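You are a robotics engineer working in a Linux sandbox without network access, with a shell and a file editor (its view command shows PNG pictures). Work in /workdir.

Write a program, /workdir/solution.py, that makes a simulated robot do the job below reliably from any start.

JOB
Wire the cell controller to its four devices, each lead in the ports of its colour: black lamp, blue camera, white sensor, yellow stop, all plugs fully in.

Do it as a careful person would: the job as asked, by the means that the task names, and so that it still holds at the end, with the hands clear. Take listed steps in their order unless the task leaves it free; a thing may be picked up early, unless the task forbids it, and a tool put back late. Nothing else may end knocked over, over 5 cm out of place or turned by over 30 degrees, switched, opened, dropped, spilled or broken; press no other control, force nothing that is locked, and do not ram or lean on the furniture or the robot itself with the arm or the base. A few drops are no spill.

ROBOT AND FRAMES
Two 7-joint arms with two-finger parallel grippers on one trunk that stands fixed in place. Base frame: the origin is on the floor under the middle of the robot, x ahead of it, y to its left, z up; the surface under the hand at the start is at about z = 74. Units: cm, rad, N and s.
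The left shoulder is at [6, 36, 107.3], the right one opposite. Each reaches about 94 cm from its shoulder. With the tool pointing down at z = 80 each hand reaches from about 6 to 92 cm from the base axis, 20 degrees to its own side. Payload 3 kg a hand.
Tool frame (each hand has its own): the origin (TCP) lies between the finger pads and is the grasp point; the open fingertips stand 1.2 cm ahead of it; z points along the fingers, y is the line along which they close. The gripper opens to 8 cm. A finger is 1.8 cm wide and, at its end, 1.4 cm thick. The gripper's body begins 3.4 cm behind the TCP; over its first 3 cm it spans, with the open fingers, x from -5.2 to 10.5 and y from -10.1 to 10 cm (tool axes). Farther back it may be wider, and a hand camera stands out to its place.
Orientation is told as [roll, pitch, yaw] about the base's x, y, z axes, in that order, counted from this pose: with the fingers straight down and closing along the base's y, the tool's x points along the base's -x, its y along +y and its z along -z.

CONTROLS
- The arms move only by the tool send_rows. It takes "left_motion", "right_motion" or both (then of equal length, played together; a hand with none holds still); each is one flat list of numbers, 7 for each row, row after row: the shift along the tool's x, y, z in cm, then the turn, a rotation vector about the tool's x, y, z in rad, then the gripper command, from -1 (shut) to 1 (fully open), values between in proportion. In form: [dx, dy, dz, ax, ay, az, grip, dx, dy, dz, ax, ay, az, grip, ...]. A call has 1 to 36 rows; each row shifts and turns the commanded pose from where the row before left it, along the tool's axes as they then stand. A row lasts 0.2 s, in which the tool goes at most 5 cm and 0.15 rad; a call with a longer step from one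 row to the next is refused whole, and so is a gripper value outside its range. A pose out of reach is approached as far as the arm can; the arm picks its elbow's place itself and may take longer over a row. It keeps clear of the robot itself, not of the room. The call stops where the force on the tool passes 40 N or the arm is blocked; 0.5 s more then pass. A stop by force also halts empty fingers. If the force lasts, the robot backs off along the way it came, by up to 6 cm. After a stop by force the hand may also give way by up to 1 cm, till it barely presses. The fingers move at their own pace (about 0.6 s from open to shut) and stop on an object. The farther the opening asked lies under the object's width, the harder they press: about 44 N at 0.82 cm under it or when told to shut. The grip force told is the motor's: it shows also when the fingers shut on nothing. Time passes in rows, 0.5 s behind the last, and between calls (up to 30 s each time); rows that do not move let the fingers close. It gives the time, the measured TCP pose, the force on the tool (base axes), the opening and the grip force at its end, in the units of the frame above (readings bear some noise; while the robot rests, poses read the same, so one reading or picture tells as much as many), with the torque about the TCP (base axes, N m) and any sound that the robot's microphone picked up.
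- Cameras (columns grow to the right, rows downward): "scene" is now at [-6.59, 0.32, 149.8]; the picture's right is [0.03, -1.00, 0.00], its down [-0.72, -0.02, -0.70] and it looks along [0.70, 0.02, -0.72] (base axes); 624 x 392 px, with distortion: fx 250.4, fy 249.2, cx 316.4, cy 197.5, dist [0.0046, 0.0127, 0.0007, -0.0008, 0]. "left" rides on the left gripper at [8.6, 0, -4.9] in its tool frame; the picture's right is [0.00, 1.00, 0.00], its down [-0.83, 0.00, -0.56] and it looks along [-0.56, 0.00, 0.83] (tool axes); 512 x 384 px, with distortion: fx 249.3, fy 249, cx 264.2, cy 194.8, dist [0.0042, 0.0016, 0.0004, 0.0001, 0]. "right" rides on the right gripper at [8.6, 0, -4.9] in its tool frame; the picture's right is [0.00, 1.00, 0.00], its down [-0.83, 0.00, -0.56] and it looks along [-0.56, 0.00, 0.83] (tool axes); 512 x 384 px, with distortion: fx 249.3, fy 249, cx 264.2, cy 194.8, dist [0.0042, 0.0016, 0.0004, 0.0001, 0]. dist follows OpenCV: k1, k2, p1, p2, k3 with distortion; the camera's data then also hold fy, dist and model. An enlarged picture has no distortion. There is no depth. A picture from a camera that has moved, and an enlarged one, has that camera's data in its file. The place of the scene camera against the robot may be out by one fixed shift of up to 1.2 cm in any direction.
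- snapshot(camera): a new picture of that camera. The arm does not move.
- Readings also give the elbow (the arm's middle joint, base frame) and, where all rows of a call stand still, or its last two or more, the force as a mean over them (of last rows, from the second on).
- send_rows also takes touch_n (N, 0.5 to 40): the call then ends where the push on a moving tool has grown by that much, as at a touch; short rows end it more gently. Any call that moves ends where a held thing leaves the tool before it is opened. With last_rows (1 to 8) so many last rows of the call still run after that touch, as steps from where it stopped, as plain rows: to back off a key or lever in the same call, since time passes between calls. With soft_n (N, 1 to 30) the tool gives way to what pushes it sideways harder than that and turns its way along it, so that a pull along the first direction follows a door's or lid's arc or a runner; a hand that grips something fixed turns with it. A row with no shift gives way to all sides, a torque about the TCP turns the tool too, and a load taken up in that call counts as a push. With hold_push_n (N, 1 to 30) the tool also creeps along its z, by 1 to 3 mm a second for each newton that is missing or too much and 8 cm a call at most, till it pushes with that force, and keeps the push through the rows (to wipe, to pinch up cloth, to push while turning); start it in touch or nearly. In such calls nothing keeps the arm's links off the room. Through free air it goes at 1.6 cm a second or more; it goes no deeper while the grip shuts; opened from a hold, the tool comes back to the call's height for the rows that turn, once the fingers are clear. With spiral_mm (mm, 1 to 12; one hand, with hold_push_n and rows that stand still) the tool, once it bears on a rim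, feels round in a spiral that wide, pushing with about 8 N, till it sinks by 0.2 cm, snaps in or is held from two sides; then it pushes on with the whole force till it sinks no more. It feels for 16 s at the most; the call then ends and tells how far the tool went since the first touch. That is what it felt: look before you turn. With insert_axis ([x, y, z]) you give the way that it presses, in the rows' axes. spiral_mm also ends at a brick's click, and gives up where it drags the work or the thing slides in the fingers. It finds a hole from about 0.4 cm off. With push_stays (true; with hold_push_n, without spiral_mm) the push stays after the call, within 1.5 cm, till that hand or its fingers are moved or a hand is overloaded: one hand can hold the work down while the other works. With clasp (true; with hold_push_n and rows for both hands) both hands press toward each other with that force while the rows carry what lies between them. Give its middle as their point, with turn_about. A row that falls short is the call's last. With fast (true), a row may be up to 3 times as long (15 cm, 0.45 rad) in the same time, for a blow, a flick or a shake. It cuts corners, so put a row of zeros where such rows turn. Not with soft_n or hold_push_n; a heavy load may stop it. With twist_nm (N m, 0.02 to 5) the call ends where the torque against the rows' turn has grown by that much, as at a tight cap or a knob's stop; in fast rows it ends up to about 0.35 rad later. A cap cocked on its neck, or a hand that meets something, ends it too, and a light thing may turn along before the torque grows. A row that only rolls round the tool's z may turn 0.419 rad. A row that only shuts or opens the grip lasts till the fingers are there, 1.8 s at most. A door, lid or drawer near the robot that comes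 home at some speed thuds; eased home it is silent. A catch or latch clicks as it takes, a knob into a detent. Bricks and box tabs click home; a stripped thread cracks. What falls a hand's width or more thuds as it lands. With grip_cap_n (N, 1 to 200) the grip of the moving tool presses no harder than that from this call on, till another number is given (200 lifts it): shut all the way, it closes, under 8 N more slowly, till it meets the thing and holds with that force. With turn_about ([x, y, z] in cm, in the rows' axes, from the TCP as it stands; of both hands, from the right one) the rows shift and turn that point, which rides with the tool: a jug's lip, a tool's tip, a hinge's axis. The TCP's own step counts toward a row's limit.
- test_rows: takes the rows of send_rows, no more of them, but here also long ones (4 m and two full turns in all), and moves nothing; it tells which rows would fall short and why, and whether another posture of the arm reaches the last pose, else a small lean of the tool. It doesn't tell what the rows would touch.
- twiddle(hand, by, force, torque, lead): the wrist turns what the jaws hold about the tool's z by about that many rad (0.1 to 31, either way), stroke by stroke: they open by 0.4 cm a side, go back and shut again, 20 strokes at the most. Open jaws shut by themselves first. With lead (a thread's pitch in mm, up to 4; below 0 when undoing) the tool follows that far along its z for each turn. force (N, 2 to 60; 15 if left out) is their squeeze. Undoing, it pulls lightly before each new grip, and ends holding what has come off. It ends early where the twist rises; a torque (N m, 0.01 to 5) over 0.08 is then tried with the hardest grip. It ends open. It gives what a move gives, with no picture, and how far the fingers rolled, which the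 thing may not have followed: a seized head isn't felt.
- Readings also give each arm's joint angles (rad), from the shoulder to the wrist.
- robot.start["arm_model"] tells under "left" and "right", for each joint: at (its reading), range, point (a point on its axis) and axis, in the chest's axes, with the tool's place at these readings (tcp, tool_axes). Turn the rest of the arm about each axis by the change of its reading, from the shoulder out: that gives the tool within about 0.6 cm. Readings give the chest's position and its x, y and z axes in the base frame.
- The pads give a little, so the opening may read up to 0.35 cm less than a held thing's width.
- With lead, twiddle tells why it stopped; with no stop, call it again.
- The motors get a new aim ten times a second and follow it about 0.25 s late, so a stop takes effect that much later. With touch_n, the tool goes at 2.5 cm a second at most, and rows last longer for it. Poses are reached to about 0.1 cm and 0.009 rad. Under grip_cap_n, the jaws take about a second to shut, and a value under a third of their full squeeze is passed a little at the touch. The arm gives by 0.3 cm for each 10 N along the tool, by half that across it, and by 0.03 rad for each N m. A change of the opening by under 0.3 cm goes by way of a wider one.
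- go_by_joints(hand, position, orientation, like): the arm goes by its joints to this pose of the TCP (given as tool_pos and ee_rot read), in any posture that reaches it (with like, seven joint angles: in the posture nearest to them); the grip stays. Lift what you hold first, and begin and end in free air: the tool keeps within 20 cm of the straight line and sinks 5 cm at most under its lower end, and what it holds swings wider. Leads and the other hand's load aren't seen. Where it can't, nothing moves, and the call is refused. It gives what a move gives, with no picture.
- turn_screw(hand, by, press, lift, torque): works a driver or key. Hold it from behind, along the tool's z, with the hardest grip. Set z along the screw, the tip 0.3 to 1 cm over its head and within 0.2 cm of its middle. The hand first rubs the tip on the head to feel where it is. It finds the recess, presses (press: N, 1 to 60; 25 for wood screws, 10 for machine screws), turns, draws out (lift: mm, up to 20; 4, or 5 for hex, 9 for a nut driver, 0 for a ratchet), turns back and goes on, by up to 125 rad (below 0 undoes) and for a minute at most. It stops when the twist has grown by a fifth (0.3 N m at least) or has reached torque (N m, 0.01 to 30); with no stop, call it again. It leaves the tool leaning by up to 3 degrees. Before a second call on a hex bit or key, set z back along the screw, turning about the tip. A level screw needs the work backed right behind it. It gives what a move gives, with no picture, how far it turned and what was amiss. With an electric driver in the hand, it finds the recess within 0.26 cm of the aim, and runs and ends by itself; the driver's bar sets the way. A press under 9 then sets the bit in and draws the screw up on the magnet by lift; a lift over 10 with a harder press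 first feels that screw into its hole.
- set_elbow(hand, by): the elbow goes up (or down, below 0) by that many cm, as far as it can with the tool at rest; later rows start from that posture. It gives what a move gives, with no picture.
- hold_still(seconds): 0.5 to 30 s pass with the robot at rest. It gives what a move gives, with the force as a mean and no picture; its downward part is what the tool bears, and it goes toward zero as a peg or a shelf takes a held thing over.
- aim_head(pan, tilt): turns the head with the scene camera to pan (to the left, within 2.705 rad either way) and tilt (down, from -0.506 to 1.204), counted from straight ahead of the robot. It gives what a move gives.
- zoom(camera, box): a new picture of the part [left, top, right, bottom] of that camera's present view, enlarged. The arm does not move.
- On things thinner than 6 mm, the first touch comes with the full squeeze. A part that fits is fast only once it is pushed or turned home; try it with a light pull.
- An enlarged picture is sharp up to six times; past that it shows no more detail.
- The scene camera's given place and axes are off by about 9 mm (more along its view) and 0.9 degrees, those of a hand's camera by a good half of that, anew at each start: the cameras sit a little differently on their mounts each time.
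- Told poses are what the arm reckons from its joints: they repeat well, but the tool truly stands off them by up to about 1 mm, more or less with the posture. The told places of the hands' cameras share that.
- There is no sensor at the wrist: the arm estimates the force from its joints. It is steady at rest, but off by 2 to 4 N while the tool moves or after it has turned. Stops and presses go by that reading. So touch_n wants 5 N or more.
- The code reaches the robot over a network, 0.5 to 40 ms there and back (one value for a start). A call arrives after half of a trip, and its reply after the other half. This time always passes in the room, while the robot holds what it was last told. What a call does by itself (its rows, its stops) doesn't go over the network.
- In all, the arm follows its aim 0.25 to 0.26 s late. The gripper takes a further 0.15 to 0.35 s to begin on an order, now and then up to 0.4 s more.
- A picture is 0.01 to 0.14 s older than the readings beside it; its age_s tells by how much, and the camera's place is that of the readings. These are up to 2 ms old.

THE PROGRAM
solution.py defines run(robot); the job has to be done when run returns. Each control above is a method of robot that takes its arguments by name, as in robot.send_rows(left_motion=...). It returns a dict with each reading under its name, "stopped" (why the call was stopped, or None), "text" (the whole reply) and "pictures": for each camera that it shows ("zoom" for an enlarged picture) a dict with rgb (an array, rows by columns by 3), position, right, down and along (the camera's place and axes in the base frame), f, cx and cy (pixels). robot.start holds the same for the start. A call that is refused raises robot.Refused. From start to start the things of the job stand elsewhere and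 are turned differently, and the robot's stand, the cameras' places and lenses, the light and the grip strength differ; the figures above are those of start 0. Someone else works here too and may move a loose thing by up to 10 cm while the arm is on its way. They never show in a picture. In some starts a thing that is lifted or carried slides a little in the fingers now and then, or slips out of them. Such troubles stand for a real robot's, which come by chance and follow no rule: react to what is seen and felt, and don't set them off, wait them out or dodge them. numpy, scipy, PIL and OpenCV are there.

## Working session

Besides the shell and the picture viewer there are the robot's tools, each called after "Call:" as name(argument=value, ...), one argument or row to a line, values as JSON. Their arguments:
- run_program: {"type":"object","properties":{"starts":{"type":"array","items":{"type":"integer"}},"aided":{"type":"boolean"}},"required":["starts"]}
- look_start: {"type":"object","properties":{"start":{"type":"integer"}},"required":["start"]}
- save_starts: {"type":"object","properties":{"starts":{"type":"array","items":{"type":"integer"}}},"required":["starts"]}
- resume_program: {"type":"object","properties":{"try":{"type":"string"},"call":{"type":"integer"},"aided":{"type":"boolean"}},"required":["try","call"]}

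Start 0 reads:
time: 0.0
left_tool_pos: [51.85, 15.0, 104.06]
left_ee_rot: [0.0, 0.0, 0.0]
left_force: [0.0, 0.0, 0.0]
left_torque: [0.0, 0.0, 0.0]
left_finger_gap: 8.01
left_finger_force: 0.1
left_joint angles: [0.347, -0.094, 0.082, 2.262, 0.009, 0.974, 0.424]
left_elbow: [10.71, 33.61, 139.48]
right_tool_pos: [58.86, -25.63, 104.11]
right_ee_rot: [0.0, -0.001, 0.002]
right_force: [0.0, 0.0, 0.0]
right_torque: [0.0, 0.0, 0.0]
right_finger_gap: 8.01
right_finger_force: 0.0
right_joint angles: [0.112, 0.003, 0.082, 2.145, 0.0, 0.991, 0.194]
right_elbow: [14.22, -34.4, 138.91]
chest position: [-0.02, -0.01, 107.31]
chest axes: [[1.0, 0.0004, 0.0], [-0.0004, 1.0, 0.0], [0.0, 0.0, 1.0]]
head pan, tilt: [0.033, 0.798]
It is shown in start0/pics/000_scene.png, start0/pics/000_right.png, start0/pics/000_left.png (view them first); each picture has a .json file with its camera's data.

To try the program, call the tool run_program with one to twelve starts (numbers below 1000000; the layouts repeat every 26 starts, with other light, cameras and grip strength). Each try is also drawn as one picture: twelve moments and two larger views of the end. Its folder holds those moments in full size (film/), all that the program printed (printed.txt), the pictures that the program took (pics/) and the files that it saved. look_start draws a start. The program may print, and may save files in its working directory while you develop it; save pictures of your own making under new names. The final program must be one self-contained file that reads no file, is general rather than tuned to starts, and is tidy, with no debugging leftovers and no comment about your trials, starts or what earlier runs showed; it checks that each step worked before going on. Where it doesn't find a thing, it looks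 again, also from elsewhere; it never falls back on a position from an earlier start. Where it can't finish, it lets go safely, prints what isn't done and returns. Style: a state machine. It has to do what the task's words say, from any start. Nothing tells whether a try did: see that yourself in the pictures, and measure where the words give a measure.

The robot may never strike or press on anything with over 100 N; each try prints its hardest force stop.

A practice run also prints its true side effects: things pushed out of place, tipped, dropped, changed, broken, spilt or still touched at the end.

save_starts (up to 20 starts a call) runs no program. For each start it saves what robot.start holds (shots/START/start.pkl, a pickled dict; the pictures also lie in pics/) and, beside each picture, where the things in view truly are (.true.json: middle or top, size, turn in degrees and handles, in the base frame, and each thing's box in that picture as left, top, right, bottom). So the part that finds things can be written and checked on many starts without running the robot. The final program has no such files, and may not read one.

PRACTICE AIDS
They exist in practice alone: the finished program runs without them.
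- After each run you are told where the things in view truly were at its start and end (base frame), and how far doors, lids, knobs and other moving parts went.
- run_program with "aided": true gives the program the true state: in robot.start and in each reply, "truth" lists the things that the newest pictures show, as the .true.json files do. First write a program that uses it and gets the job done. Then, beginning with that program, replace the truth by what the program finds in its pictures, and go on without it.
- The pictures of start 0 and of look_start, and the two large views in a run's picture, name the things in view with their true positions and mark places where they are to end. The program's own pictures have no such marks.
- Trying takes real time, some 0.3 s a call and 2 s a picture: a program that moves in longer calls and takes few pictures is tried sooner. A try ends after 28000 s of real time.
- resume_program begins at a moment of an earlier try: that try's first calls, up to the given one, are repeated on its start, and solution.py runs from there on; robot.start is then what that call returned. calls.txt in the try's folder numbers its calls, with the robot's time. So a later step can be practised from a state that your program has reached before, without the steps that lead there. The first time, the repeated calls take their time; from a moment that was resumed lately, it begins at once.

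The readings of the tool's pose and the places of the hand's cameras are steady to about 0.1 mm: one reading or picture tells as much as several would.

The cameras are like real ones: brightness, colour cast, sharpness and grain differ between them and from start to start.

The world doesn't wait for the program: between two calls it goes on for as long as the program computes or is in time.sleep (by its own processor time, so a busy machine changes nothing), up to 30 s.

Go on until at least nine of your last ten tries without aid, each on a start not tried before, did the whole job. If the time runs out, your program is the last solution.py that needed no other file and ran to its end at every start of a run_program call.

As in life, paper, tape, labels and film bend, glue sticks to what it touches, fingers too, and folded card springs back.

```bash
cd /workdir; ls -laR . | head -50; cat start0/pics/*.json; nproc; free -g
```

```text
.:
total 16
drwxr-xr-x  4 agent agent 4096 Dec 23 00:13 .
drwxr-xr-x 22 root  root  4096 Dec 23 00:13 ..
drwxr-xr-x  2 agent agent 4096 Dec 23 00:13 pics
drwxr-xr-x  3 agent agent 4096 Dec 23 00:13 start0

./pics:
total 8
drwxr-xr-x 2 agent agent 4096 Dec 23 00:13 .
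drwxr-xr-x 4 agent agent 4096 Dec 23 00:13 ..

./start0:
total 12
drwxr-xr-x 3 agent agent 4096 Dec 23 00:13 .
drwxr-xr-x 4 agent agent 4096 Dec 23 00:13 ..
drwxr-xr-x 2 agent agent 4096 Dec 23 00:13 pics

./start0/pics:
total 904
drwxr-xr-x 2 agent agent   4096 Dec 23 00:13 .
drwxr-xr-x 3 agent agent   4096 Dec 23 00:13 ..
-rw-r--r-- 1 agent agent    267 Jan  1  1970 000_left.json
-rw-r--r-- 1 agent agent 291933 Jan  1  1970 000_left.png
-rw-r--r-- 1 agent agent    273 Jan  1  1970 000_right.json
-rw-r--r-- 1 agent agent 238910 Jan  1  1970 000_right.png
-rw-r--r-- 1 agent agent    272 Jan  1  1970 000_scene.json
-rw-r--r-- 1 agent agent 368635 Jan  1  1970 000_scene.png
{"position": [43.23, 15.04, 108.9], "right": [0.0, 1.0, -0.0014], "down": [0.8268, 0.0008, 0.5625], "along": [0.5625, -0.0012, -0.8268], "f": 249.3, "cx": 264.2, "cy": 194.8, "fy": 249.0, "dist": [0.0042, 0.0016, 0.0004, 0.0001, 0], "model": "radial", "age_s": 0.022}{"position": [50.22, -25.63, 108.88], "right": [-0.0006, 1.0, -0.0019], "down": [0.8257, 0.0016, 0.5642], "along": [0.5642, -0.0013, -0.8257], "f": 249.3, "cx": 264.2, "cy": 194.8, "fy": 249.0, "dist": [0.0042, 0.0016, 0.0004, 0.0001, 0], "model": "radial", "age_s": 0.023}{"position": [-6.59, 0.32, 149.8], "right": [0.0332, -0.9994, 0.0], "down": [-0.7159, -0.0238, -0.6978], "along": [0.6974, 0.0232, -0.7163], "f": 250.4, "cx": 316.4, "cy": 197.5, "fy": 249.2, "dist": [0.0046, 0.0127, 0.0007, -0.0008, 0], "model": "radial", "age_s": 0.045}2
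               total        used        free      shared  buff/cache   available
Mem:               3           0           3           0           0           3
Swap:              0           0           0
```

View /workdir/start0/pics/000_scene.png

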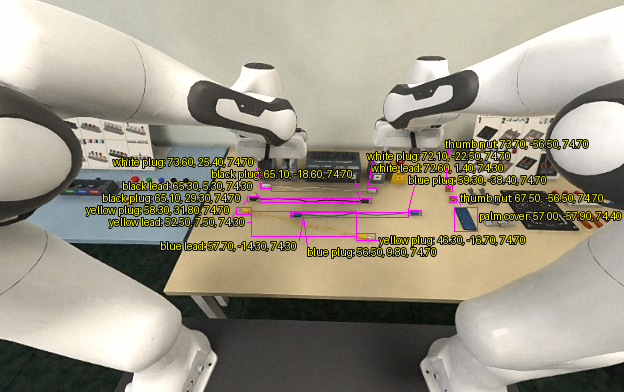

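View /workdir/start0/pics/000_right.png

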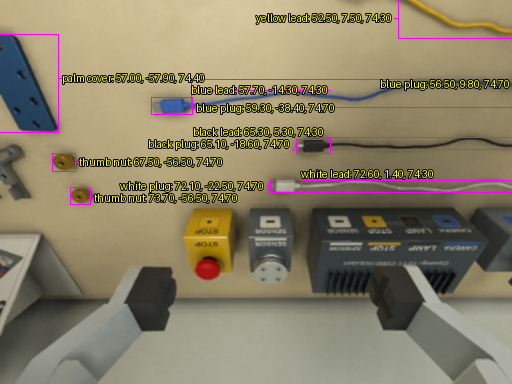

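View /workdir/start0/pics/000_left.png

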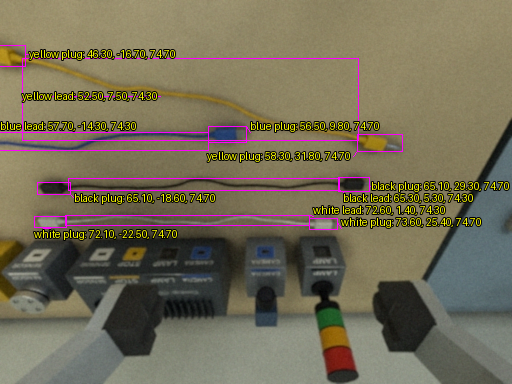

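Call:
save_starts(
  starts=[0,1,2,3,4,5,6,7,8,9,10,11,12],
)

```text
shots/0: start.pkl, pics/000_scene.true.json, pics/000_right.true.json, pics/000_left.true.json
shots/1: start.pkl, pics/000_scene.true.json, pics/000_right.true.json, pics/000_left.true.json
shots/2: start.pkl, pics/000_scene.true.json, pics/000_right.true.json, pics/000_left.true.json
shots/3: start.pkl, pics/000_scene.true.json, pics/000_right.true.json, pics/000_left.true.json
shots/4: start.pkl, pics/000_scene.true.json, pics/000_right.true.json, pics/000_left.true.json
shots/5: start.pkl, pics/000_scene.true.json, pics/000_right.true.json, pics/000_left.true.json
shots/6: start.pkl, pics/000_scene.true.json, pics/000_right.true.json, pics/000_left.true.json
shots/7: start.pkl, pics/000_scene.true.json, pics/000_right.true.json, pics/000_left.true.json
shots/8: start.pkl, pics/000_scene.true.json, pics/000_right.true.json, pics/000_left.true.json
shots/9: start.pkl, pics/000_scene.true.json, pics/000_right.true.json, pics/000_left.true.json
shots/10: start.pkl, pics/000_scene.true.json, pics/000_right.true.json, pics/000_left.true.json
shots/11: start.pkl, pics/000_scene.true.json, pics/000_right.true.json, pics/000_left.true.json
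shots/12: start.pkl, pics/000_scene.true.json, pics/000_right.true.json, pics/000_left.true.json
```

```bash
cd /workdir; ls -R shots/0; cat shots/0/pics/000_scene.true.json; echo; cat shots/0/pics/000_left.true.json; python3 -c "
import pickle
d=pickle.load(open('shots/0/start.pkl','rb'))
for k,v in d.items():
    if k=='pictures':
        for c,p in v.items(): print(c,{a:(b if a!='rgb' else b.shape) for a,b in p.items()})
    else: print(repr(k),repr(v))
"; python3 -c "import cv2,scipy,numpy,sys; print(cv2.__version__,scipy.__version__,numpy.__version__,sys.version)"; pip list 2>/dev/null
```

```text
shots/0:
pics
start.pkl

shots/0/pics:
000_left.json
000_left.png
000_left.true.json
000_right.json
000_right.png
000_right.true.json
000_scene.json
000_scene.png
000_scene.true.json
{"time_s": 0.0, "things": [{"name": "yellow lead", "centre": [52.5, 7.5, 74.3], "corners": [[47.1, -13.5, 74.7], [47.1, -13.5, 74.7], [57.5, 28.6, 74.7], [57.5, 28.6, 74.7]], "top_z": 74.7, "box": [251, 211, 356, 236]}, {"name": "yellow plug", "centre": [58.3, 31.8, 74.7], "size": [1.7, 1.4, 7.0], "yaw": -14.0, "tilt": 90, "foot_top_z": [74.0, 75.4], "box": [236, 207, 251, 214]}, {"name": "yellow plug", "centre": [46.3, -16.7, 74.7], "size": [1.7, 1.4, 7.0], "yaw": 166.0, "tilt": 90, "foot_top_z": [74.0, 75.4], "box": [356, 233, 375, 240]}, {"name": "blue lead", "centre": [57.7, -14.3, 74.3], "corners": [[56.6, 7.4, 74.7], [59.2, -35.9, 74.7], [59.2, -35.9, 74.7], [56.6, 7.4, 74.7]], "top_z": 74.7, "box": [303, 212, 408, 217]}, {"name": "blue plug", "centre": [56.5, 9.8, 74.7], "size": [1.7, 1.4, 5.3], "yaw": 3.0, "tilt": 90, "foot_top_z": [74.0, 75.4], "box": [290, 212, 303, 217]}, {"name": "blue plug", "centre": [59.3, -38.4, 74.7], "size": [1.7, 1.4, 5.3], "yaw": -177.0, "tilt": 90, "foot_top_z":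 [74.0, 75.4], "box": [408, 210, 421, 215]}, {"name": "black lead", "centre": [65.3, 5.3, 74.3], "corners": [[65.1, 27.0, 74.7], [65.1, -16.4, 74.7], [65.1, -16.4, 74.7], [65.1, 27.0, 74.7]], "top_z": 74.7, "box": [259, 198, 359, 202]}, {"name": "black plug", "centre": [65.1, 29.3, 74.7], "size": [1.7, 1.4, 5.0], "yaw": 0.0, "tilt": 90, "foot_top_z": [74.0, 75.4], "box": [247, 196, 259, 201]}, {"name": "black plug", "centre": [65.1, -18.6, 74.7], "size": [1.7, 1.4, 5.0], "yaw": 180.0, "tilt": 90, "foot_top_z": [74.0, 75.4], "box": [359, 198, 371, 203]}, {"name": "white lead", "centre": [72.6, 1.4, 74.3], "corners": [[72.1, -20.3, 74.7], [72.1, -20.3, 74.7], [73.5, 23.1, 74.7], [73.5, 23.1, 74.7]], "top_z": 74.7, "box": [271, 185, 367, 191]}, {"name": "white plug", "centre": [73.6, 25.4, 74.7], "size": [1.7, 1.4, 4.9], "yaw": -2.0, "tilt": 90, "foot_top_z": [74.0, 75.4], "box": [260, 183, 271, 188]}, {"name": "white plug", "centre": [72.1, -22.5, 74.7], "size": [1.7, 1.4, 4.9], "yaw": 178.0, "tilt": 90, "foot_top_z": [74.0, 75.4], "box": [367, 188, 377, 193]}, {"name": "thumb nut", "centre": [67.5, -56.5, 74.7], "size": [2.6, 2.6, 1.5], "yaw": 90.0, "tilt": 0, "foot_top_z": [74.0, 75.5], "box": [449, 196, 456, 202]}, {"name": "palm cover", "centre": [57.0, -57.9, 74.4], "size": [11.6, 5.0, 0.8], "yaw": -2.0, "tilt": 0, "foot_top_z": [74.0, 74.8], "box": [454, 207, 477, 231]}, {"name": "thumb nut", "centre": [73.7, -56.5, 74.7], "size": [2.6, 2.6, 1.5], "yaw": 90.0, "tilt": 0, "foot_top_z": [74.0, 75.5], "box": [445, 186, 452, 191]}]}
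{"time_s": 0.0, "things": [{"name": "yellow lead", "centre": [52.5, 7.5, 74.3], "corners": [[47.1, -13.5, 74.7], [47.1, -13.5, 74.7], [57.5, 28.6, 74.7], [57.5, 28.6, 74.7]], "top_z": 74.7, "box": [22, 58, 358, 140]}, {"name": "yellow plug", "centre": [58.3, 31.8, 74.7], "size": [1.7, 1.4, 7.0], "yaw": -14.0, "tilt": 90, "foot_top_z": [74.0, 75.4], "box": [357, 134, 402, 151]}, {"name": "yellow plug", "centre": [46.3, -16.7, 74.7], "size": [1.7, 1.4, 7.0], "yaw": 166.0, "tilt": 90, "foot_top_z": [74.0, 75.4], "box": [-2, 45, 25, 66]}, {"name": "blue lead", "centre": [57.7, -14.3, 74.3], "corners": [[56.6, 7.4, 74.7], [59.2, -35.9, 74.7], [59.2, -35.9, 74.7], [56.6, 7.4, 74.7]], "top_z": 74.7, "box": [-2, 132, 208, 150]}, {"name": "blue plug", "centre": [56.5, 9.8, 74.7], "size": [1.7, 1.4, 5.3], "yaw": 3.0, "tilt": 90, "foot_top_z": [74.0, 75.4], "box": [208, 126, 246, 142]}, {"name": "blue plug", "centre": [59.3, -38.4, 74.7], "size": [1.7, 1.4, 5.3], "yaw": -177.0, "tilt": 90, "foot_top_z": [74.0, 75.4]}, {"name": "black lead", "centre": [65.3, 5.3, 74.3], "corners": [[65.1, 27.0, 74.7], [65.1, -16.4, 74.7], [65.1, -16.4, 74.7], [65.1, 27.0, 74.7]], "top_z": 74.7, "box": [68, 178, 339, 190]}, {"name": "black plug", "centre": [65.1, 29.3, 74.7], "size": [1.7, 1.4, 5.0], "yaw": 0.0, "tilt": 90, "foot_top_z": [74.0, 75.4], "box": [338, 177, 369, 191]}, {"name": "black plug", "centre": [65.1, -18.6, 74.7], "size": [1.7, 1.4, 5.0], "yaw": 180.0, "tilt": 90, "foot_top_z": [74.0, 75.4], "box": [37, 182, 70, 194]}, {"name": "white lead", "centre": [72.6, 1.4, 74.3], "corners": [[72.1, -20.3, 74.7], [72.1, -20.3, 74.7], [73.5, 23.1, 74.7], [73.5, 23.1, 74.7]], "top_z": 74.7, "box": [65, 215, 309, 225]}, {"name": "white plug", "centre": [73.6, 25.4, 74.7], "size": [1.7, 1.4, 4.9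], "yaw": -2.0, "tilt": 90, "foot_top_z": [74.0, 75.4], "box": [309, 218, 337, 229]}, {"name": "white plug", "centre": [72.1, -22.5, 74.7], "size": [1.7, 1.4, 4.9], "yaw": 178.0, "tilt": 90, "foot_top_z": [74.0, 75.4], "box": [34, 216, 66, 227]}, {"name": "thumb nut", "centre": [67.5, -56.5, 74.7], "size": [2.6, 2.6, 1.5], "yaw": 90.0, "tilt": 0, "foot_top_z": [74.0, 75.5]}, {"name": "palm cover", "centre": [57.0, -57.9, 74.4], "size": [11.6, 5.0, 0.8], "yaw": -2.0, "tilt": 0, "foot_top_z": [74.0, 74.8]}, {"name": "thumb nut", "centre": [73.7, -56.5, 74.7], "size": [2.6, 2.6, 1.5], "yaw": 90.0, "tilt": 0, "foot_top_z": [74.0, 75.5]}]}'stopped' None
'text' 'time: 0.0\nleft_tool_pos: [51.85, 15.0, 104.06]\nleft_ee_rot: [0.0, 0.0, 0.0]\nleft_force: [0.0, 0.0, 0.0]\nleft_torque: [0.0, 0.0, 0.0]\nleft_finger_gap: 8.01\nleft_finger_force: 0.1\nleft_joint angles: [0.347, -0.094, 0.082, 2.262, 0.009, 0.974, 0.424]\nleft_elbow: [10.71, 33.61, 139.48]\nright_tool_pos: [58.86, -25.63, 104.11]\nright_ee_rot: [0.0, -0.001, 0.002]\nright_force: [0.0, 0.0, 0.0]\nright_torque: [0.0, 0.0, 0.0]\nright_finger_gap: 8.01\nright_finger_force: 0.0\nright_joint angles: [0.112, 0.003, 0.082, 2.145, 0.0, 0.991, 0.194]\nright_elbow: [14.22, -34.4, 138.91]\nchest position: [-0.02, -0.01, 107.31]\nchest axes: [[1.0, 0.0004, 0.0], [-0.0004, 1.0, 0.0], [0.0, 0.0, 1.0]]\nhead pan, tilt: [0.033, 0.798]'
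'time' 0.0
'left_tool_pos' [51.85, 15.0, 104.06]
'left_ee_rot' [0.0, 0.0, 0.0]
'left_force' [0.0, 0.0, 0.0]
'left_torque' [0.0, 0.0, 0.0]
'left_finger_gap' 8.01
'left_finger_force' 0.1
'left_joint angles' [0.347, -0.094, 0.082, 2.262, 0.009, 0.974, 0.424]
'left_elbow' [10.71, 33.61, 139.48]
'right_tool_pos' [58.86, -25.63, 104.11]
'right_ee_rot' [0.0, -0.001, 0.002]
'right_force' [0.0, 0.0, 0.0]
'right_torque' [0.0, 0.0, 0.0]
'right_finger_gap' 8.01
'right_finger_force' 0.0
'right_joint angles' [0.112, 0.003, 0.082, 2.145, 0.0, 0.991, 0.194]
'right_elbow' [14.22, -34.4, 138.91]
'chest position' [-0.02, -0.01, 107.31]
'chest axes' [[1.0, 0.0004, 0.0], [-0.0004, 1.0, 0.0], [0.0, 0.0, 1.0]]
'head pan, tilt' [0.033, 0.798]
scene {'position': array([ -6.59,   0.32, 149.8 ]), 'right': array([ 0.0332, -0.9994,  0.    ]), 'down': array([-0.7159, -0.0238, -0.6978]), 'along': array([ 0.6974,  0.0232, -0.7163]), 'f': 250.4, 'cx': 316.4, 'cy': 197.5, 'fy': 249.2, 'dist': array([ 0.0046,  0.0127,  0.0007, -0.0008,  0.    ]), 'model': 'radial', 'age_s': 0.045, 'rgb': (392, 624, 3)}
right {'position': array([ 50.22, -25.63, 108.88]), 'right': array([-6.0e-04,  1.0e+00, -1.9e-03]), 'down': array([0.8257, 0.0016, 0.5642]), 'along': array([ 0.5642, -0.0013, -0.8257]), 'f': 249.3, 'cx': 264.2, 'cy': 194.8, 'fy': 249.0, 'dist': array([0.0042, 0.0016, 0.0004, 0.0001, 0.    ]), 'model': 'radial', 'age_s': 0.023, 'rgb': (384, 512, 3)}
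left {'position': array([ 43.23,  15.04, 108.9 ]), 'right': array([ 0.    ,  1.    , -0.0014]), 'down': array([8.268e-01, 8.000e-04, 5.625e-01]), 'along': array([ 0.5625, -0.0012, -0.8268]), 'f': 249.3, 'cx': 264.2, 'cy': 194.8, 'fy': 249.0, 'dist': array([0.0042, 0.0016, 0.0004, 0.0001, 0.    ]), 'model': 'radial', 'age_s': 0.022, 'rgb': (384, 512, 3)}
'arm_model' {'left': {'at': [0.34715, -0.09407, 0.08151, 2.26195, 0.00908, 0.97354, 0.42359], 'range': [[-2.86234, 2.86234], [-1.72788, 1.72788], [-2.86234, 2.86234], [0.10472, 3.03687], [-2.86234, 2.86234], [-0.57596, 3.12414], [-3.64774, 2.07694]], 'point': [[6.0, 36.0, 0.0], [6.0, 36.0, 0.0], [3.21, 37.01, 31.46], [10.68, 33.59, 32.23], [43.83, 18.58, 17.46], [43.83, 18.58, 17.46], [51.85, 14.97, 6.76]], 'axis': [[0.0, 0.0, -1.0], [0.3402, 0.9403, 0.0], [0.0884, -0.032, -0.9956], [0.4154, 0.9096, 0.0077], [-0.7539, 0.3395, 0.5624], [0.4107, 0.9118, 0.0001], [0.0, -0.0001, 1.0]], 'slides': [False, False, False, False, False, False, False], 'tcp': [51.85, 14.97, -3.24], 'tool_axes': [[-1.0, -0.0003, 0.0], [-0.0003, 1.0, 0.0001], [0.0, 0.0001, -1.0]]}, 'right': {'at': [0.11222, 0.00349, 0.08133, 2.14553, -0.00087, 0.991, 0.19303], 'range': [[-2.86234, 2.86234], [-1.72788, 1.72788], [-2.86234, 2.86234], [0.10472, 3.03687], [-2.86234, 2.86234], [-0.57596, 3.12414], [-3.64774, 2.07694]], 'point': [[6.0, -36.0, 0.0], [6.0, -36.0, 0.0], [6.11, -35.99, 31.6], [14.21, -34.4, 31.57], [50.19, -27.34, 17.49], [50.19, -27.34, 17.49], [58.84, -25.65, 6.8]], 'axis': [[0.0, 0.0, 1.0], [-0.1121, 0.9937, 0.0], [0.0035, 0.0004, 1.0], [-0.1924, 0.9813, 0.0003], [0.8217, 0.1612, -0.5467], [-0.1928, 0.9812, -0.0004], [0.0015, -0.0001, -1.0]], 'slides': [False, False, False, False, False, False, False], 'tcp': [58.85, -25.65, -3.2], 'tool_axes':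 [[-1.0, -0.0009, -0.0015], [-0.0009, 1.0, -0.0001], [0.0015, -0.0001, -1.0]]}}
4.12.0 1.16.1 2.3.5 3.13.15 (main, Aug  5 2026, 12:25:43) [GCC 15.3.0]
```

Call:
save_starts(
  starts=[13,14,15,16,17,18,19,20,21,22,23,24,25],
)

```text
shots/13: start.pkl, pics/000_scene.true.json, pics/000_right.true.json, pics/000_left.true.json
shots/14: start.pkl, pics/000_scene.true.json, pics/000_right.true.json, pics/000_left.true.json
shots/15: start.pkl, pics/000_scene.true.json, pics/000_right.true.json, pics/000_left.true.json
shots/16: start.pkl, pics/000_scene.true.json, pics/000_right.true.json, pics/000_left.true.json
shots/17: start.pkl, pics/000_scene.true.json, pics/000_right.true.json, pics/000_left.true.json
shots/18: start.pkl, pics/000_scene.true.json, pics/000_right.true.json, pics/000_left.true.json
shots/19: start.pkl, pics/000_scene.true.json, pics/000_right.true.json, pics/000_left.true.json
shots/20: start.pkl, pics/000_scene.true.json, pics/000_right.true.json, pics/000_left.true.json
shots/21: start.pkl, pics/000_scene.true.json, pics/000_right.true.json, pics/000_left.true.json
shots/22: start.pkl, pics/000_scene.true.json, pics/000_right.true.json, pics/000_left.true.json
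shots/23: start.pkl, pics/000_scene.true.json, pics/000_right.true.json, pics/000_left.true.json
shots/24: start.pkl, pics/000_scene.true.json, pics/000_right.true.json, pics/000_left.true.json
shots/25: start.pkl, pics/000_scene.true.json, pics/000_right.true.json, pics/000_left.true.json
```

```bash
cd /workdir; mkdir -p v; cat > mont.py <<'E'
import cv2,numpy as np,sys
def mont(ims,cols,scale=1,labels=None):
    h=max(i.shape[0] for i in ims);w=max(i.shape[1] for i in ims)
    rows=(len(ims)+cols-1)//cols
    o=np.zeros((rows*h,cols*w,3),np.uint8)
    for k,i in enumerate(ims):
        i=i.copy()
        if labels: cv2.putText(i,str(labels[k]),(3,14),0,0.5,(0,0,255),1)
        o[k//cols*h:k//cols*h+i.shape[0],k%cols*w:k%cols*w+i.shape[1]]=i
    if scale!=1:o=cv2.resize(o,None,fx=scale,fy=scale,interpolation=cv2.INTER_AREA if scale<1 else cv2.INTER_CUBIC)
    return o
if __name__=='__main__':
    out,cols,scale=sys.argv[1],int(sys.argv[2]),float(sys.argv[3])
    fs=sys.argv[4:]
    cv2.imwrite(out,mont([cv2.imread(f) for f in fs],cols,scale,[f[-28:] for f in fs]))
E
python3 mont.py v/a.png 3 1 shots/{0,1,2,3,4,5,6,7,8}/pics/000_scene.png
python3 mont.py v/b.png 4 1 shots/{1,2,3,4,5,6}/pics/000_{right,left}.png
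python3 - <<'E'
import json,pickle
for s in range(26):
    T={}
    for c in ['scene','left','right']:
        for t in json.load(open(f'shots/{s}/pics/000_{c}.true.json'))['things']:
            T[(t['name'],tuple(t.get('centre',t.get('top',[]))))]=t
    d=pickle.load(open(f'shots/{s}/start.pkl','rb'))
    print('==',s,d['left_tool_pos'],d['right_tool_pos'],d['chest position'],d['head pan, tilt'])
    print('   ',' | '.join(f"{k[0][:3]} {k[1]} y{t['yaw']:.0f} L{t['size'][2]}" for k,t in T.items() if 'plug' in k[0]))
    print('   ',{tuple(t['size'][:2]) for k,t in T.items() if 'plug' in k[0]},[k for k in T if 'plug' not in k[0] and 'lead' not in k[0]])
E
```

```text
== 0 [51.85, 15.0, 104.06] [58.86, -25.63, 104.11] [-0.02, -0.01, 107.31] [0.033, 0.798]
    yel (58.3, 31.8, 74.7) y-14 L7.0 | yel (46.3, -16.7, 74.7) y166 L7.0 | blu (56.5, 9.8, 74.7) y3 L5.3 | blu (59.3, -38.4, 74.7) y-177 L5.3 | bla (65.1, 29.3, 74.7) y0 L5.0 | bla (65.1, -18.6, 74.7) y180 L5.0 | whi (73.6, 25.4, 74.7) y-2 L4.9 | whi (72.1, -22.5, 74.7) y178 L4.9
    {(1.7, 1.4)} [('thumb nut', (67.5, -56.5, 74.7)), ('palm cover', (57.0, -57.9, 74.4)), ('thumb nut', (73.7, -56.5, 74.7))]
== 1 [64.03, 26.11, 101.63] [57.93, -22.59, 110.28] [-0.02, 0.01, 107.29] [-0.11, 0.768]
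    yel (71.2, 11.4, 74.7) y-10 L7.0 | yel (60.4, -37.4, 74.7) y167 L7.0 | blu (57.5, 22.3, 74.7) y-8 L5.3 | blu (50.6, -25.5, 74.7) y172 L5.3 | bla (61.5, 25.9, 74.7) y5 L5.0 | bla (65.7, -21.8, 74.9) y-175 L5.0 | whi (76.0, 23.5, 74.7) y-7 L4.9 | whi (70.3, -24.1, 74.7) y173 L4.9
    {(1.7, 1.4)} []
== 2 [50.42, 26.94, 104.07] [49.42, -18.93, 103.96] [0.01, -0.0, 107.32] [-0.044, 0.763]
    yel (52.6, 27.5, 74.7) y-3 L7.0 | yel (50.2, -22.5, 74.7) y177 L7.0 | blu (73.6, 32.4, 74.7) y-6 L5.3 | blu (60.9, -14.1, 74.7) y166 L5.3 | bla (72.4, 10.8, 74.7) y-3 L5.0 | bla (62.3, -35.8, 74.7) y168 L5.0 | whi (66.9, 26.9, 74.7) y0 L4.9 | whi (72.3, -20.3, 74.7) y-174 L4.9
    {(1.7, 1.4)} []
== 3 [59.64, 24.1, 110.63] [55.27, -24.24, 105.57] [0.01, -0.0, 107.28] [0.056, 0.77]
    yel (50.7, 27.5, 74.7) y-2 L7.0 | yel (48.9, -22.4, 74.7) y178 L7.0 | blu (66.4, 37.1, 74.7) y5 L5.3 | blu (75.3, -10.2, 74.7) y-169 L5.3 | bla (60.6, 25.9, 74.7) y-1 L5.0 | bla (60.1, -22.1, 74.7) y179 L5.0 | whi (72.8, 25.4, 74.7) y-11 L4.9 | whi (66.7, -22.0, 74.7) y175 L4.9
    {(1.7, 1.4)} [('palm cover', (57.0, -47.9, 74.4)), ('thumb nut', (67.5, -46.5, 74.7)), ('thumb nut', (73.7, -46.5, 74.7))]
== 4 [57.06, 13.49, 104.88] [48.28, -30.52, 105.51] [-0.0, -0.0, 107.31] [-0.131, 0.789]
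    yel (51.5, 7.2, 74.7) y11 L7.0 | yel (64.9, -40.8, 74.7) y-170 L7.0 | blu (58.9, 19.0, 74.7) y-4 L5.3 | blu (55.2, -29.1, 74.7) y176 L5.3 | bla (71.2, 31.4, 74.7) y-9 L5.0 | bla (63.9, -15.9, 74.7) y171 L5.0 | whi (70.9, 15.0, 74.7) y-11 L4.9 | whi (65.9, -32.6, 74.7) y176 L4.9
    {(1.7, 1.4)} [('palm cover', (57.0, -57.9, 74.4)), ('thumb nut', (67.5, -56.5, 74.7))]
== 5 [61.56, 17.3, 111.4] [58.65, -30.69, 102.88] [-0.0, 0.0, 107.29] [-0.328, 0.682]
    yel (53.9, 10.9, 74.7) y2 L7.0 | yel (55.4, -39.1, 74.7) y-178 L7.0 | blu (60.0, 12.2, 74.7) y11 L5.3 | blu (69.0, -35.2, 74.7) y-169 L5.3 | bla (64.6, 4.4, 74.7) y10 L5.0 | bla (73.3, -42.8, 74.7) y-170 L5.0 | whi (74.8, 29.2, 74.7) y-3 L4.9 | whi (72.2, -18.7, 74.7) y177 L4.9
    {(1.7, 1.4)} [('thumb nut', (67.5, -56.5, 74.7)), ('palm cover', (57.0, -57.9, 74.4)), ('thumb nut', (73.7, -56.5, 74.7))]
== 6 [53.16, 28.4, 106.73] [53.14, -25.54, 106.39] [0.0, 0.02, 107.31] [0.03, 0.752]
    yel (56.5, 19.5, 74.7) y-3 L7.0 | yel (59.6, -30.0, 74.7) y-163 L7.0 | blu (50.9, 30.8, 74.7) y7 L5.3 | blu (56.3, -17.2, 75.0) y-178 L5.3 | bla (70.7, 12.4, 74.7) y5 L5.0 | bla (74.8, -35.3, 74.7) y-175 L5.0 | whi (67.6, 31.0, 74.7) y3 L4.9 | whi (69.8, -16.8, 74.7) y-177 L4.9
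    {(1.7, 1.4)} [('palm cover', (57.0, -52.9, 74.4)), ('thumb nut', (67.5, -51.5, 74.7))]
== 7 [57.82, 26.45, 109.22] [47.92, -24.12, 112.52] [-0.02, -0.01, 107.3] [0.007, 0.766]
    yel (50.3, 21.0, 74.7) y-2 L7.0 | yel (48.8, -29.0, 74.7) y178 L7.0 | blu (51.3, 31.8, 74.7) y10 L5.3 | blu (59.3, -15.8, 74.7) y-171 L5.3 | bla (74.6, 21.1, 74.7) y-2 L5.0 | bla (72.7, -26.8, 74.7) y178 L5.0 | whi (70.6, 25.9, 74.7) y-5 L4.9 | whi (66.4, -21.9, 74.7) y175 L4.9
    {(1.7, 1.4)} []
== 8 [53.24, 33.71, 105.08] [52.07, -12.02, 103.46] [0.01, -0.0, 107.3] [0.187, 0.812]
    yel (51.6, 39.0, 74.7) y0 L7.0 | yel (51.8, -11.0, 74.7) y-180 L7.0 | blu (54.4, 29.9, 74.7) y3 L5.3 | blu (57.2, -18.3, 74.7) y-177 L5.3 | bla (63.8, 18.3, 74.7) y-3 L5.0 | bla (61.6, -29.6, 74.7) y177 L5.0 | whi (70.0, 28.1, 74.7) y-2 L4.9 | whi (68.5, -19.7, 74.7) y178 L4.9
    {(1.7, 1.4)} []
== 9 [56.44, 19.31, 110.23] [57.46, -28.34, 110.59] [-0.01, -0.01, 107.3] [0.08, 0.789]
    yel (50.1, 28.3, 74.7) y3 L7.0 | yel (52.5, -21.7, 74.7) y-177 L7.0 | blu (63.8, 32.5, 74.7) y-4 L5.3 | blu (60.8, -15.7, 74.7) y176 L5.3 | bla (58.5, 12.4, 74.7) y23 L5.0 | bla (75.8, -32.2, 74.7) y-167 L5.0 | whi (75.0, 13.7, 74.7) y-2 L4.9 | whi (69.1, -33.3, 74.7) y179 L4.9
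    {(1.7, 1.4)} []
== 10 [65.81, 18.23, 103.24] [62.81, -28.42, 107.2] [-0.02, 0.0, 107.29] [-0.129, 0.763]
    yel (60.7, 7.1, 74.7) y3 L7.0 | yel (63.7, -42.8, 74.7) y-177 L7.0 | blu (57.9, 15.1, 74.7) y0 L5.3 | blu (58.1, -33.2, 74.7) y-180 L5.3 | bla (63.3, 28.4, 74.7) y2 L5.0 | bla (65.1, -19.5, 74.7) y-178 L5.0 | whi (67.4, 17.6, 74.7) y3 L4.9 | whi (69.6, -30.2, 74.7) y-177 L4.9
    {(1.7, 1.4)} [('thumb nut', (67.5, -56.5, 74.7)), ('thumb nut', (73.7, -56.5, 74.7)), ('palm cover', (57.0, -57.9, 74.4))]
== 11 [57.1, 26.51, 108.76] [49.1, -19.39, 110.22] [-0.01, 0.0, 107.31] [0.089, 0.82]
    yel (50.7, 25.9, 74.7) y-5 L7.0 | yel (46.4, -23.9, 74.7) y175 L7.0 | blu (56.2, 19.6, 74.7) y3 L5.3 | blu (58.8, -28.6, 74.7) y-177 L5.3 | bla (63.4, 32.2, 74.7) y2 L5.0 | bla (65.1, -15.7, 74.7) y-178 L5.0 | whi (75.8, 33.4, 74.7) y-7 L4.9 | whi (70.0, -14.1, 74.7) y173 L4.9
    {(1.7, 1.4)} []
== 12 [52.55, 21.06, 101.7] [62.66, -23.35, 110.61] [-0.0, -0.0, 107.31] [-0.042, 0.754]
    yel (54.6, 17.1, 74.7) y-3 L7.0 | yel (51.8, -32.8, 74.7) y177 L7.0 | blu (60.4, 14.9, 74.7) y-1 L5.3 | blu (59.8, -33.4, 74.7) y179 L5.3 | bla (72.5, 30.3, 74.7) y2 L5.0 | bla (73.9, -17.6, 74.7) y-178 L5.0 | whi (70.8, 23.7, 74.7) y-1 L4.9 | whi (70.0, -24.2, 74.7) y179 L4.9
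    {(1.7, 1.4)} []
== 13 [48.82, 19.74, 111.4] [51.27, -20.63, 102.69] [-0.01, -0.01, 107.32] [-0.017, 0.74]
    yel (73.3, 11.4, 74.7) y-16 L7.0 | yel (61.2, -37.2, 74.7) y169 L7.0 | blu (60.3, 17.1, 74.7) y9 L5.3 | blu (69.1, -30.3, 74.7) y-168 L5.3 | bla (74.6, 30.8, 74.7) y-9 L5.0 | bla (59.3, -13.8, 74.7) y141 L5.0 | whi (71.9, 22.5, 74.8) y7 L4.9 | whi (72.5, -25.3, 74.7) y-180 L4.9
    {(1.7, 1.4)} [('palm cover', (57.0, -52.9, 74.4)), ('thumb nut', (67.5, -51.5, 74.7))]
== 14 [50.25, 24.08, 111.91] [58.18, -30.55, 108.01] [-0.02, -0.0, 107.29] [0.093, 0.77]
    yel (49.5, 30.6, 74.7) y6 L7.0 | yel (54.7, -19.1, 74.7) y-174 L7.0 | blu (58.0, 19.9, 74.7) y-1 L5.3 | blu (57.3, -28.4, 74.7) y179 L5.3 | bla (72.4, 35.4, 74.7) y-8 L5.0 | bla (65.6, -12.1, 74.7) y172 L5.0 | whi (76.0, 12.0, 74.7) y-17 L4.9 | whi (76.4, -35.0, 74.7) y-170 L4.9
    {(1.7, 1.4)} [('thumb nut', (67.5, -51.5, 74.7)), ('palm cover', (57.0, -52.9, 74.4)), ('thumb nut', (73.7, -51.5, 74.7))]
== 15 [59.12, 22.88, 111.18] [46.29, -23.72, 111.53] [-0.01, -0.01, 107.32] [-0.028, 0.77]
    yel (50.8, 23.7, 74.7) y4 L7.0 | yel (54.4, -26.2, 74.7) y-176 L7.0 | blu (57.3, 23.6, 74.7) y3 L5.3 | blu (59.5, -24.6, 74.7) y-177 L5.3 | bla (75.4, 9.8, 74.7) y-7 L5.0 | bla (74.8, -38.0, 74.7) y-178 L5.0 | whi (74.2, 21.8, 74.7) y-6 L4.9 | whi (70.7, -26.0, 74.7) y176 L4.9
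    {(1.7, 1.4)} []
== 16 [56.62, 20.05, 104.75] [53.96, -22.96, 112.27] [-0.01, 0.01, 107.29] [-0.058, 0.782]
    yel (49.8, 26.6, 74.7) y2 L7.0 | yel (51.2, -23.3, 74.7) y-178 L7.0 | blu (75.9, 14.9, 74.7) y-13 L5.3 | blu (65.0, -32.0, 74.7) y166 L5.3 | bla (63.7, 25.4, 74.7) y1 L5.0 | bla (64.8, -22.5, 74.7) y-179 L5.0 | whi (69.8, 27.9, 74.7) y-4 L4.9 | whi (75.1, -18.9, 74.7) y170 L4.9
    {(1.7, 1.4)} []
== 17 [55.25, 26.53, 102.55] [53.81, -24.75, 107.34] [-0.01, -0.0, 107.3] [-0.082, 0.763]
    yel (55.9, 10.3, 74.7) y1 L7.0 | yel (56.3, -39.7, 74.7) y-179 L7.0 | blu (67.6, 32.3, 74.7) y6 L5.3 | blu (75.5, -15.3, 74.7) y-166 L5.3 | bla (62.7, 31.1, 74.7) y-2 L5.0 | bla (61.0, -16.8, 74.7) y178 L5.0 | whi (73.6, 16.3, 74.7) y-3 L4.9 | whi (70.8, -31.5, 74.7) y178 L4.9
    {(1.7, 1.4)} [('palm cover', (57.0, -52.9, 74.4)), ('thumb nut', (67.5, -51.5, 74.7))]
== 18 [48.19, 19.81, 105.69] [55.79, -21.66, 109.38] [-0.01, -0.01, 107.32] [0.052, 0.757]
    yel (55.6, 22.1, 74.7) y-3 L7.0 | yel (52.6, -27.8, 74.7) y177 L7.0 | blu (60.1, 26.9, 74.7) y-1 L5.3 | blu (56.5, -21.4, 74.7) y176 L5.3 | bla (61.1, 35.1, 74.7) y5 L5.0 | bla (61.8, -12.8, 74.7) y-179 L5.0 | whi (70.7, 40.1, 74.7) y2 L4.9 | whi (72.4, -7.8, 74.7) y-178 L4.9
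    {(1.7, 1.4)} [('palm cover', (57.0, -47.9, 74.4)), ('thumb nut', (67.5, -46.5, 74.7))]
== 19 [56.06, 30.71, 104.16] [53.15, -20.17, 103.09] [0.01, -0.0, 107.3] [0.082, 0.826]
    yel (45.0, 21.2, 74.7) y11 L7.0 | yel (54.3, -27.9, 74.7) y-169 L7.0 | blu (50.9, 29.2, 74.7) y8 L5.3 | blu (57.4, -18.6, 74.7) y-172 L5.3 | bla (63.2, 32.1, 74.7) y9 L5.0 | bla (73.0, -14.6, 74.7) y-175 L5.0 | whi (70.1, 14.8, 74.7) y-10 L4.9 | whi (68.6, -32.8, 74.7) y177 L4.9
    {(1.7, 1.4)} [('palm cover', (57.0, -52.9, 74.4)), ('thumb nut', (67.5, -51.5, 74.7))]
== 20 [55.01, 21.94, 103.46] [49.09, -26.57, 103.72] [-0.01, -0.02, 107.3] [0.117, 0.801]
    yel (48.0, 30.7, 74.7) y4 L7.0 | yel (51.3, -19.1, 74.7) y-176 L7.0 | blu (67.5, 34.7, 74.7) y5 L5.3 | blu (71.9, -13.4, 74.7) y-175 L5.3 | bla (62.8, 16.1, 74.7) y13 L5.0 | bla (73.8, -30.6, 74.7) y-167 L5.0 | whi (69.6, 22.8, 74.7) y-5 L4.9 | whi (65.5, -24.9, 74.7) y175 L4.9
    {(1.7, 1.4)} [('palm cover', (57.0, -52.9, 74.4)), ('thumb nut', (67.5, -51.5, 74.7))]
== 21 [64.12, 27.31, 111.2] [50.1, -18.55, 110.12] [0.0, -0.0, 107.29] [0.056, 0.775]
    yel (49.4, 17.4, 74.7) y11 L7.0 | yel (58.8, -31.7, 74.7) y-169 L7.0 | blu (75.6, 12.0, 74.7) y-9 L5.3 | blu (68.1, -35.7, 74.7) y171 L5.3 | bla (62.4, 32.3, 74.7) y13 L5.0 | bla (75.6, -13.4, 74.7) y-158 L5.0 | whi (74.7, 28.9, 74.7) y-9 L4.9 | whi (67.2, -18.3, 74.7) y173 L4.9
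    {(1.7, 1.4)} []
== 22 [49.11, 17.12, 109.09] [56.18, -25.98, 105.38] [-0.02, 0.01, 107.31] [-0.028, 0.745]
    yel (61.0, 13.4, 74.7) y-7 L7.0 | yel (54.5, -36.2, 74.7) y173 L7.0 | blu (54.1, 27.0, 74.7) y4 L5.3 | blu (53.3, -21.2, 74.7) y173 L5.3 | bla (76.0, 16.7, 74.7) y-4 L5.0 | bla (72.2, -31.1, 74.7) y175 L5.0 | whi (69.6, 35.9, 74.7) y-2 L4.9 | whi (67.6, -12.0, 74.7) y178 L4.9
    {(1.7, 1.4)} [('palm cover', (57.0, -52.9, 74.4)), ('thumb nut', (67.5, -51.5, 74.7)), ('thumb nut', (73.7, -51.5, 74.7))]
== 23 [59.03, 24.18, 103.08] [49.36, -22.13, 106.1] [-0.02, 0.01, 107.31] [-0.143, 0.819]
    yel (44.6, 9.7, 74.7) y15 L7.0 | yel (57.5, -38.6, 74.7) y-165 L7.0 | blu (50.9, 17.7, 74.7) y8 L5.3 | blu (57.3, -30.1, 74.7) y-172 L5.3 | bla (63.5, 27.2, 74.7) y17 L5.0 | bla (75.6, -19.2, 74.7) y-165 L5.0 | whi (64.1, 19.7, 74.7) y4 L4.9 | whi (67.1, -28.1, 74.7) y-177 L4.9
    {(1.7, 1.4)} []
== 24 [50.53, 13.32, 108.97] [52.53, -28.13, 112.58] [0.01, 0.01, 107.32] [-0.065, 0.791]
    yel (50.2, 22.0, 74.7) y1 L7.0 | yel (51.2, -28.0, 74.7) y-179 L7.0 | blu (62.4, 30.2, 74.7) y-5 L5.3 | blu (58.0, -17.9, 74.7) y175 L5.3 | bla (62.9, 18.9, 74.7) y13 L5.0 | bla (73.8, -27.8, 74.7) y-167 L5.0 | whi (72.4, 17.5, 74.7) y-5 L4.9 | whi (61.3, -28.7, 74.7) y174 L4.9
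    {(1.7, 1.4)} []
== 25 [50.08, 22.59, 110.01] [55.13, -21.52, 107.35] [-0.01, -0.0, 107.31] [-0.049, 0.763]
    yel (55.8, 21.7, 74.7) y-2 L7.0 | yel (53.8, -28.3, 74.7) y178 L7.0 | blu (71.4, 38.1, 74.7) y1 L5.3 | blu (72.4, -10.2, 74.8) y-177 L5.3 | bla (60.2, 23.8, 74.7) y0 L5.0 | bla (60.0, -24.2, 74.7) y180 L5.0 | whi (74.6, 24.1, 74.7) y-5 L4.9 | whi (70.7, -23.6, 74.7) y178 L4.9
    {(1.7, 1.4)} [('palm cover', (57.0, -47.9, 74.4)), ('thumb nut', (67.5, -46.5, 74.7)), ('thumb nut', (73.7, -46.5, 74.7))]
```

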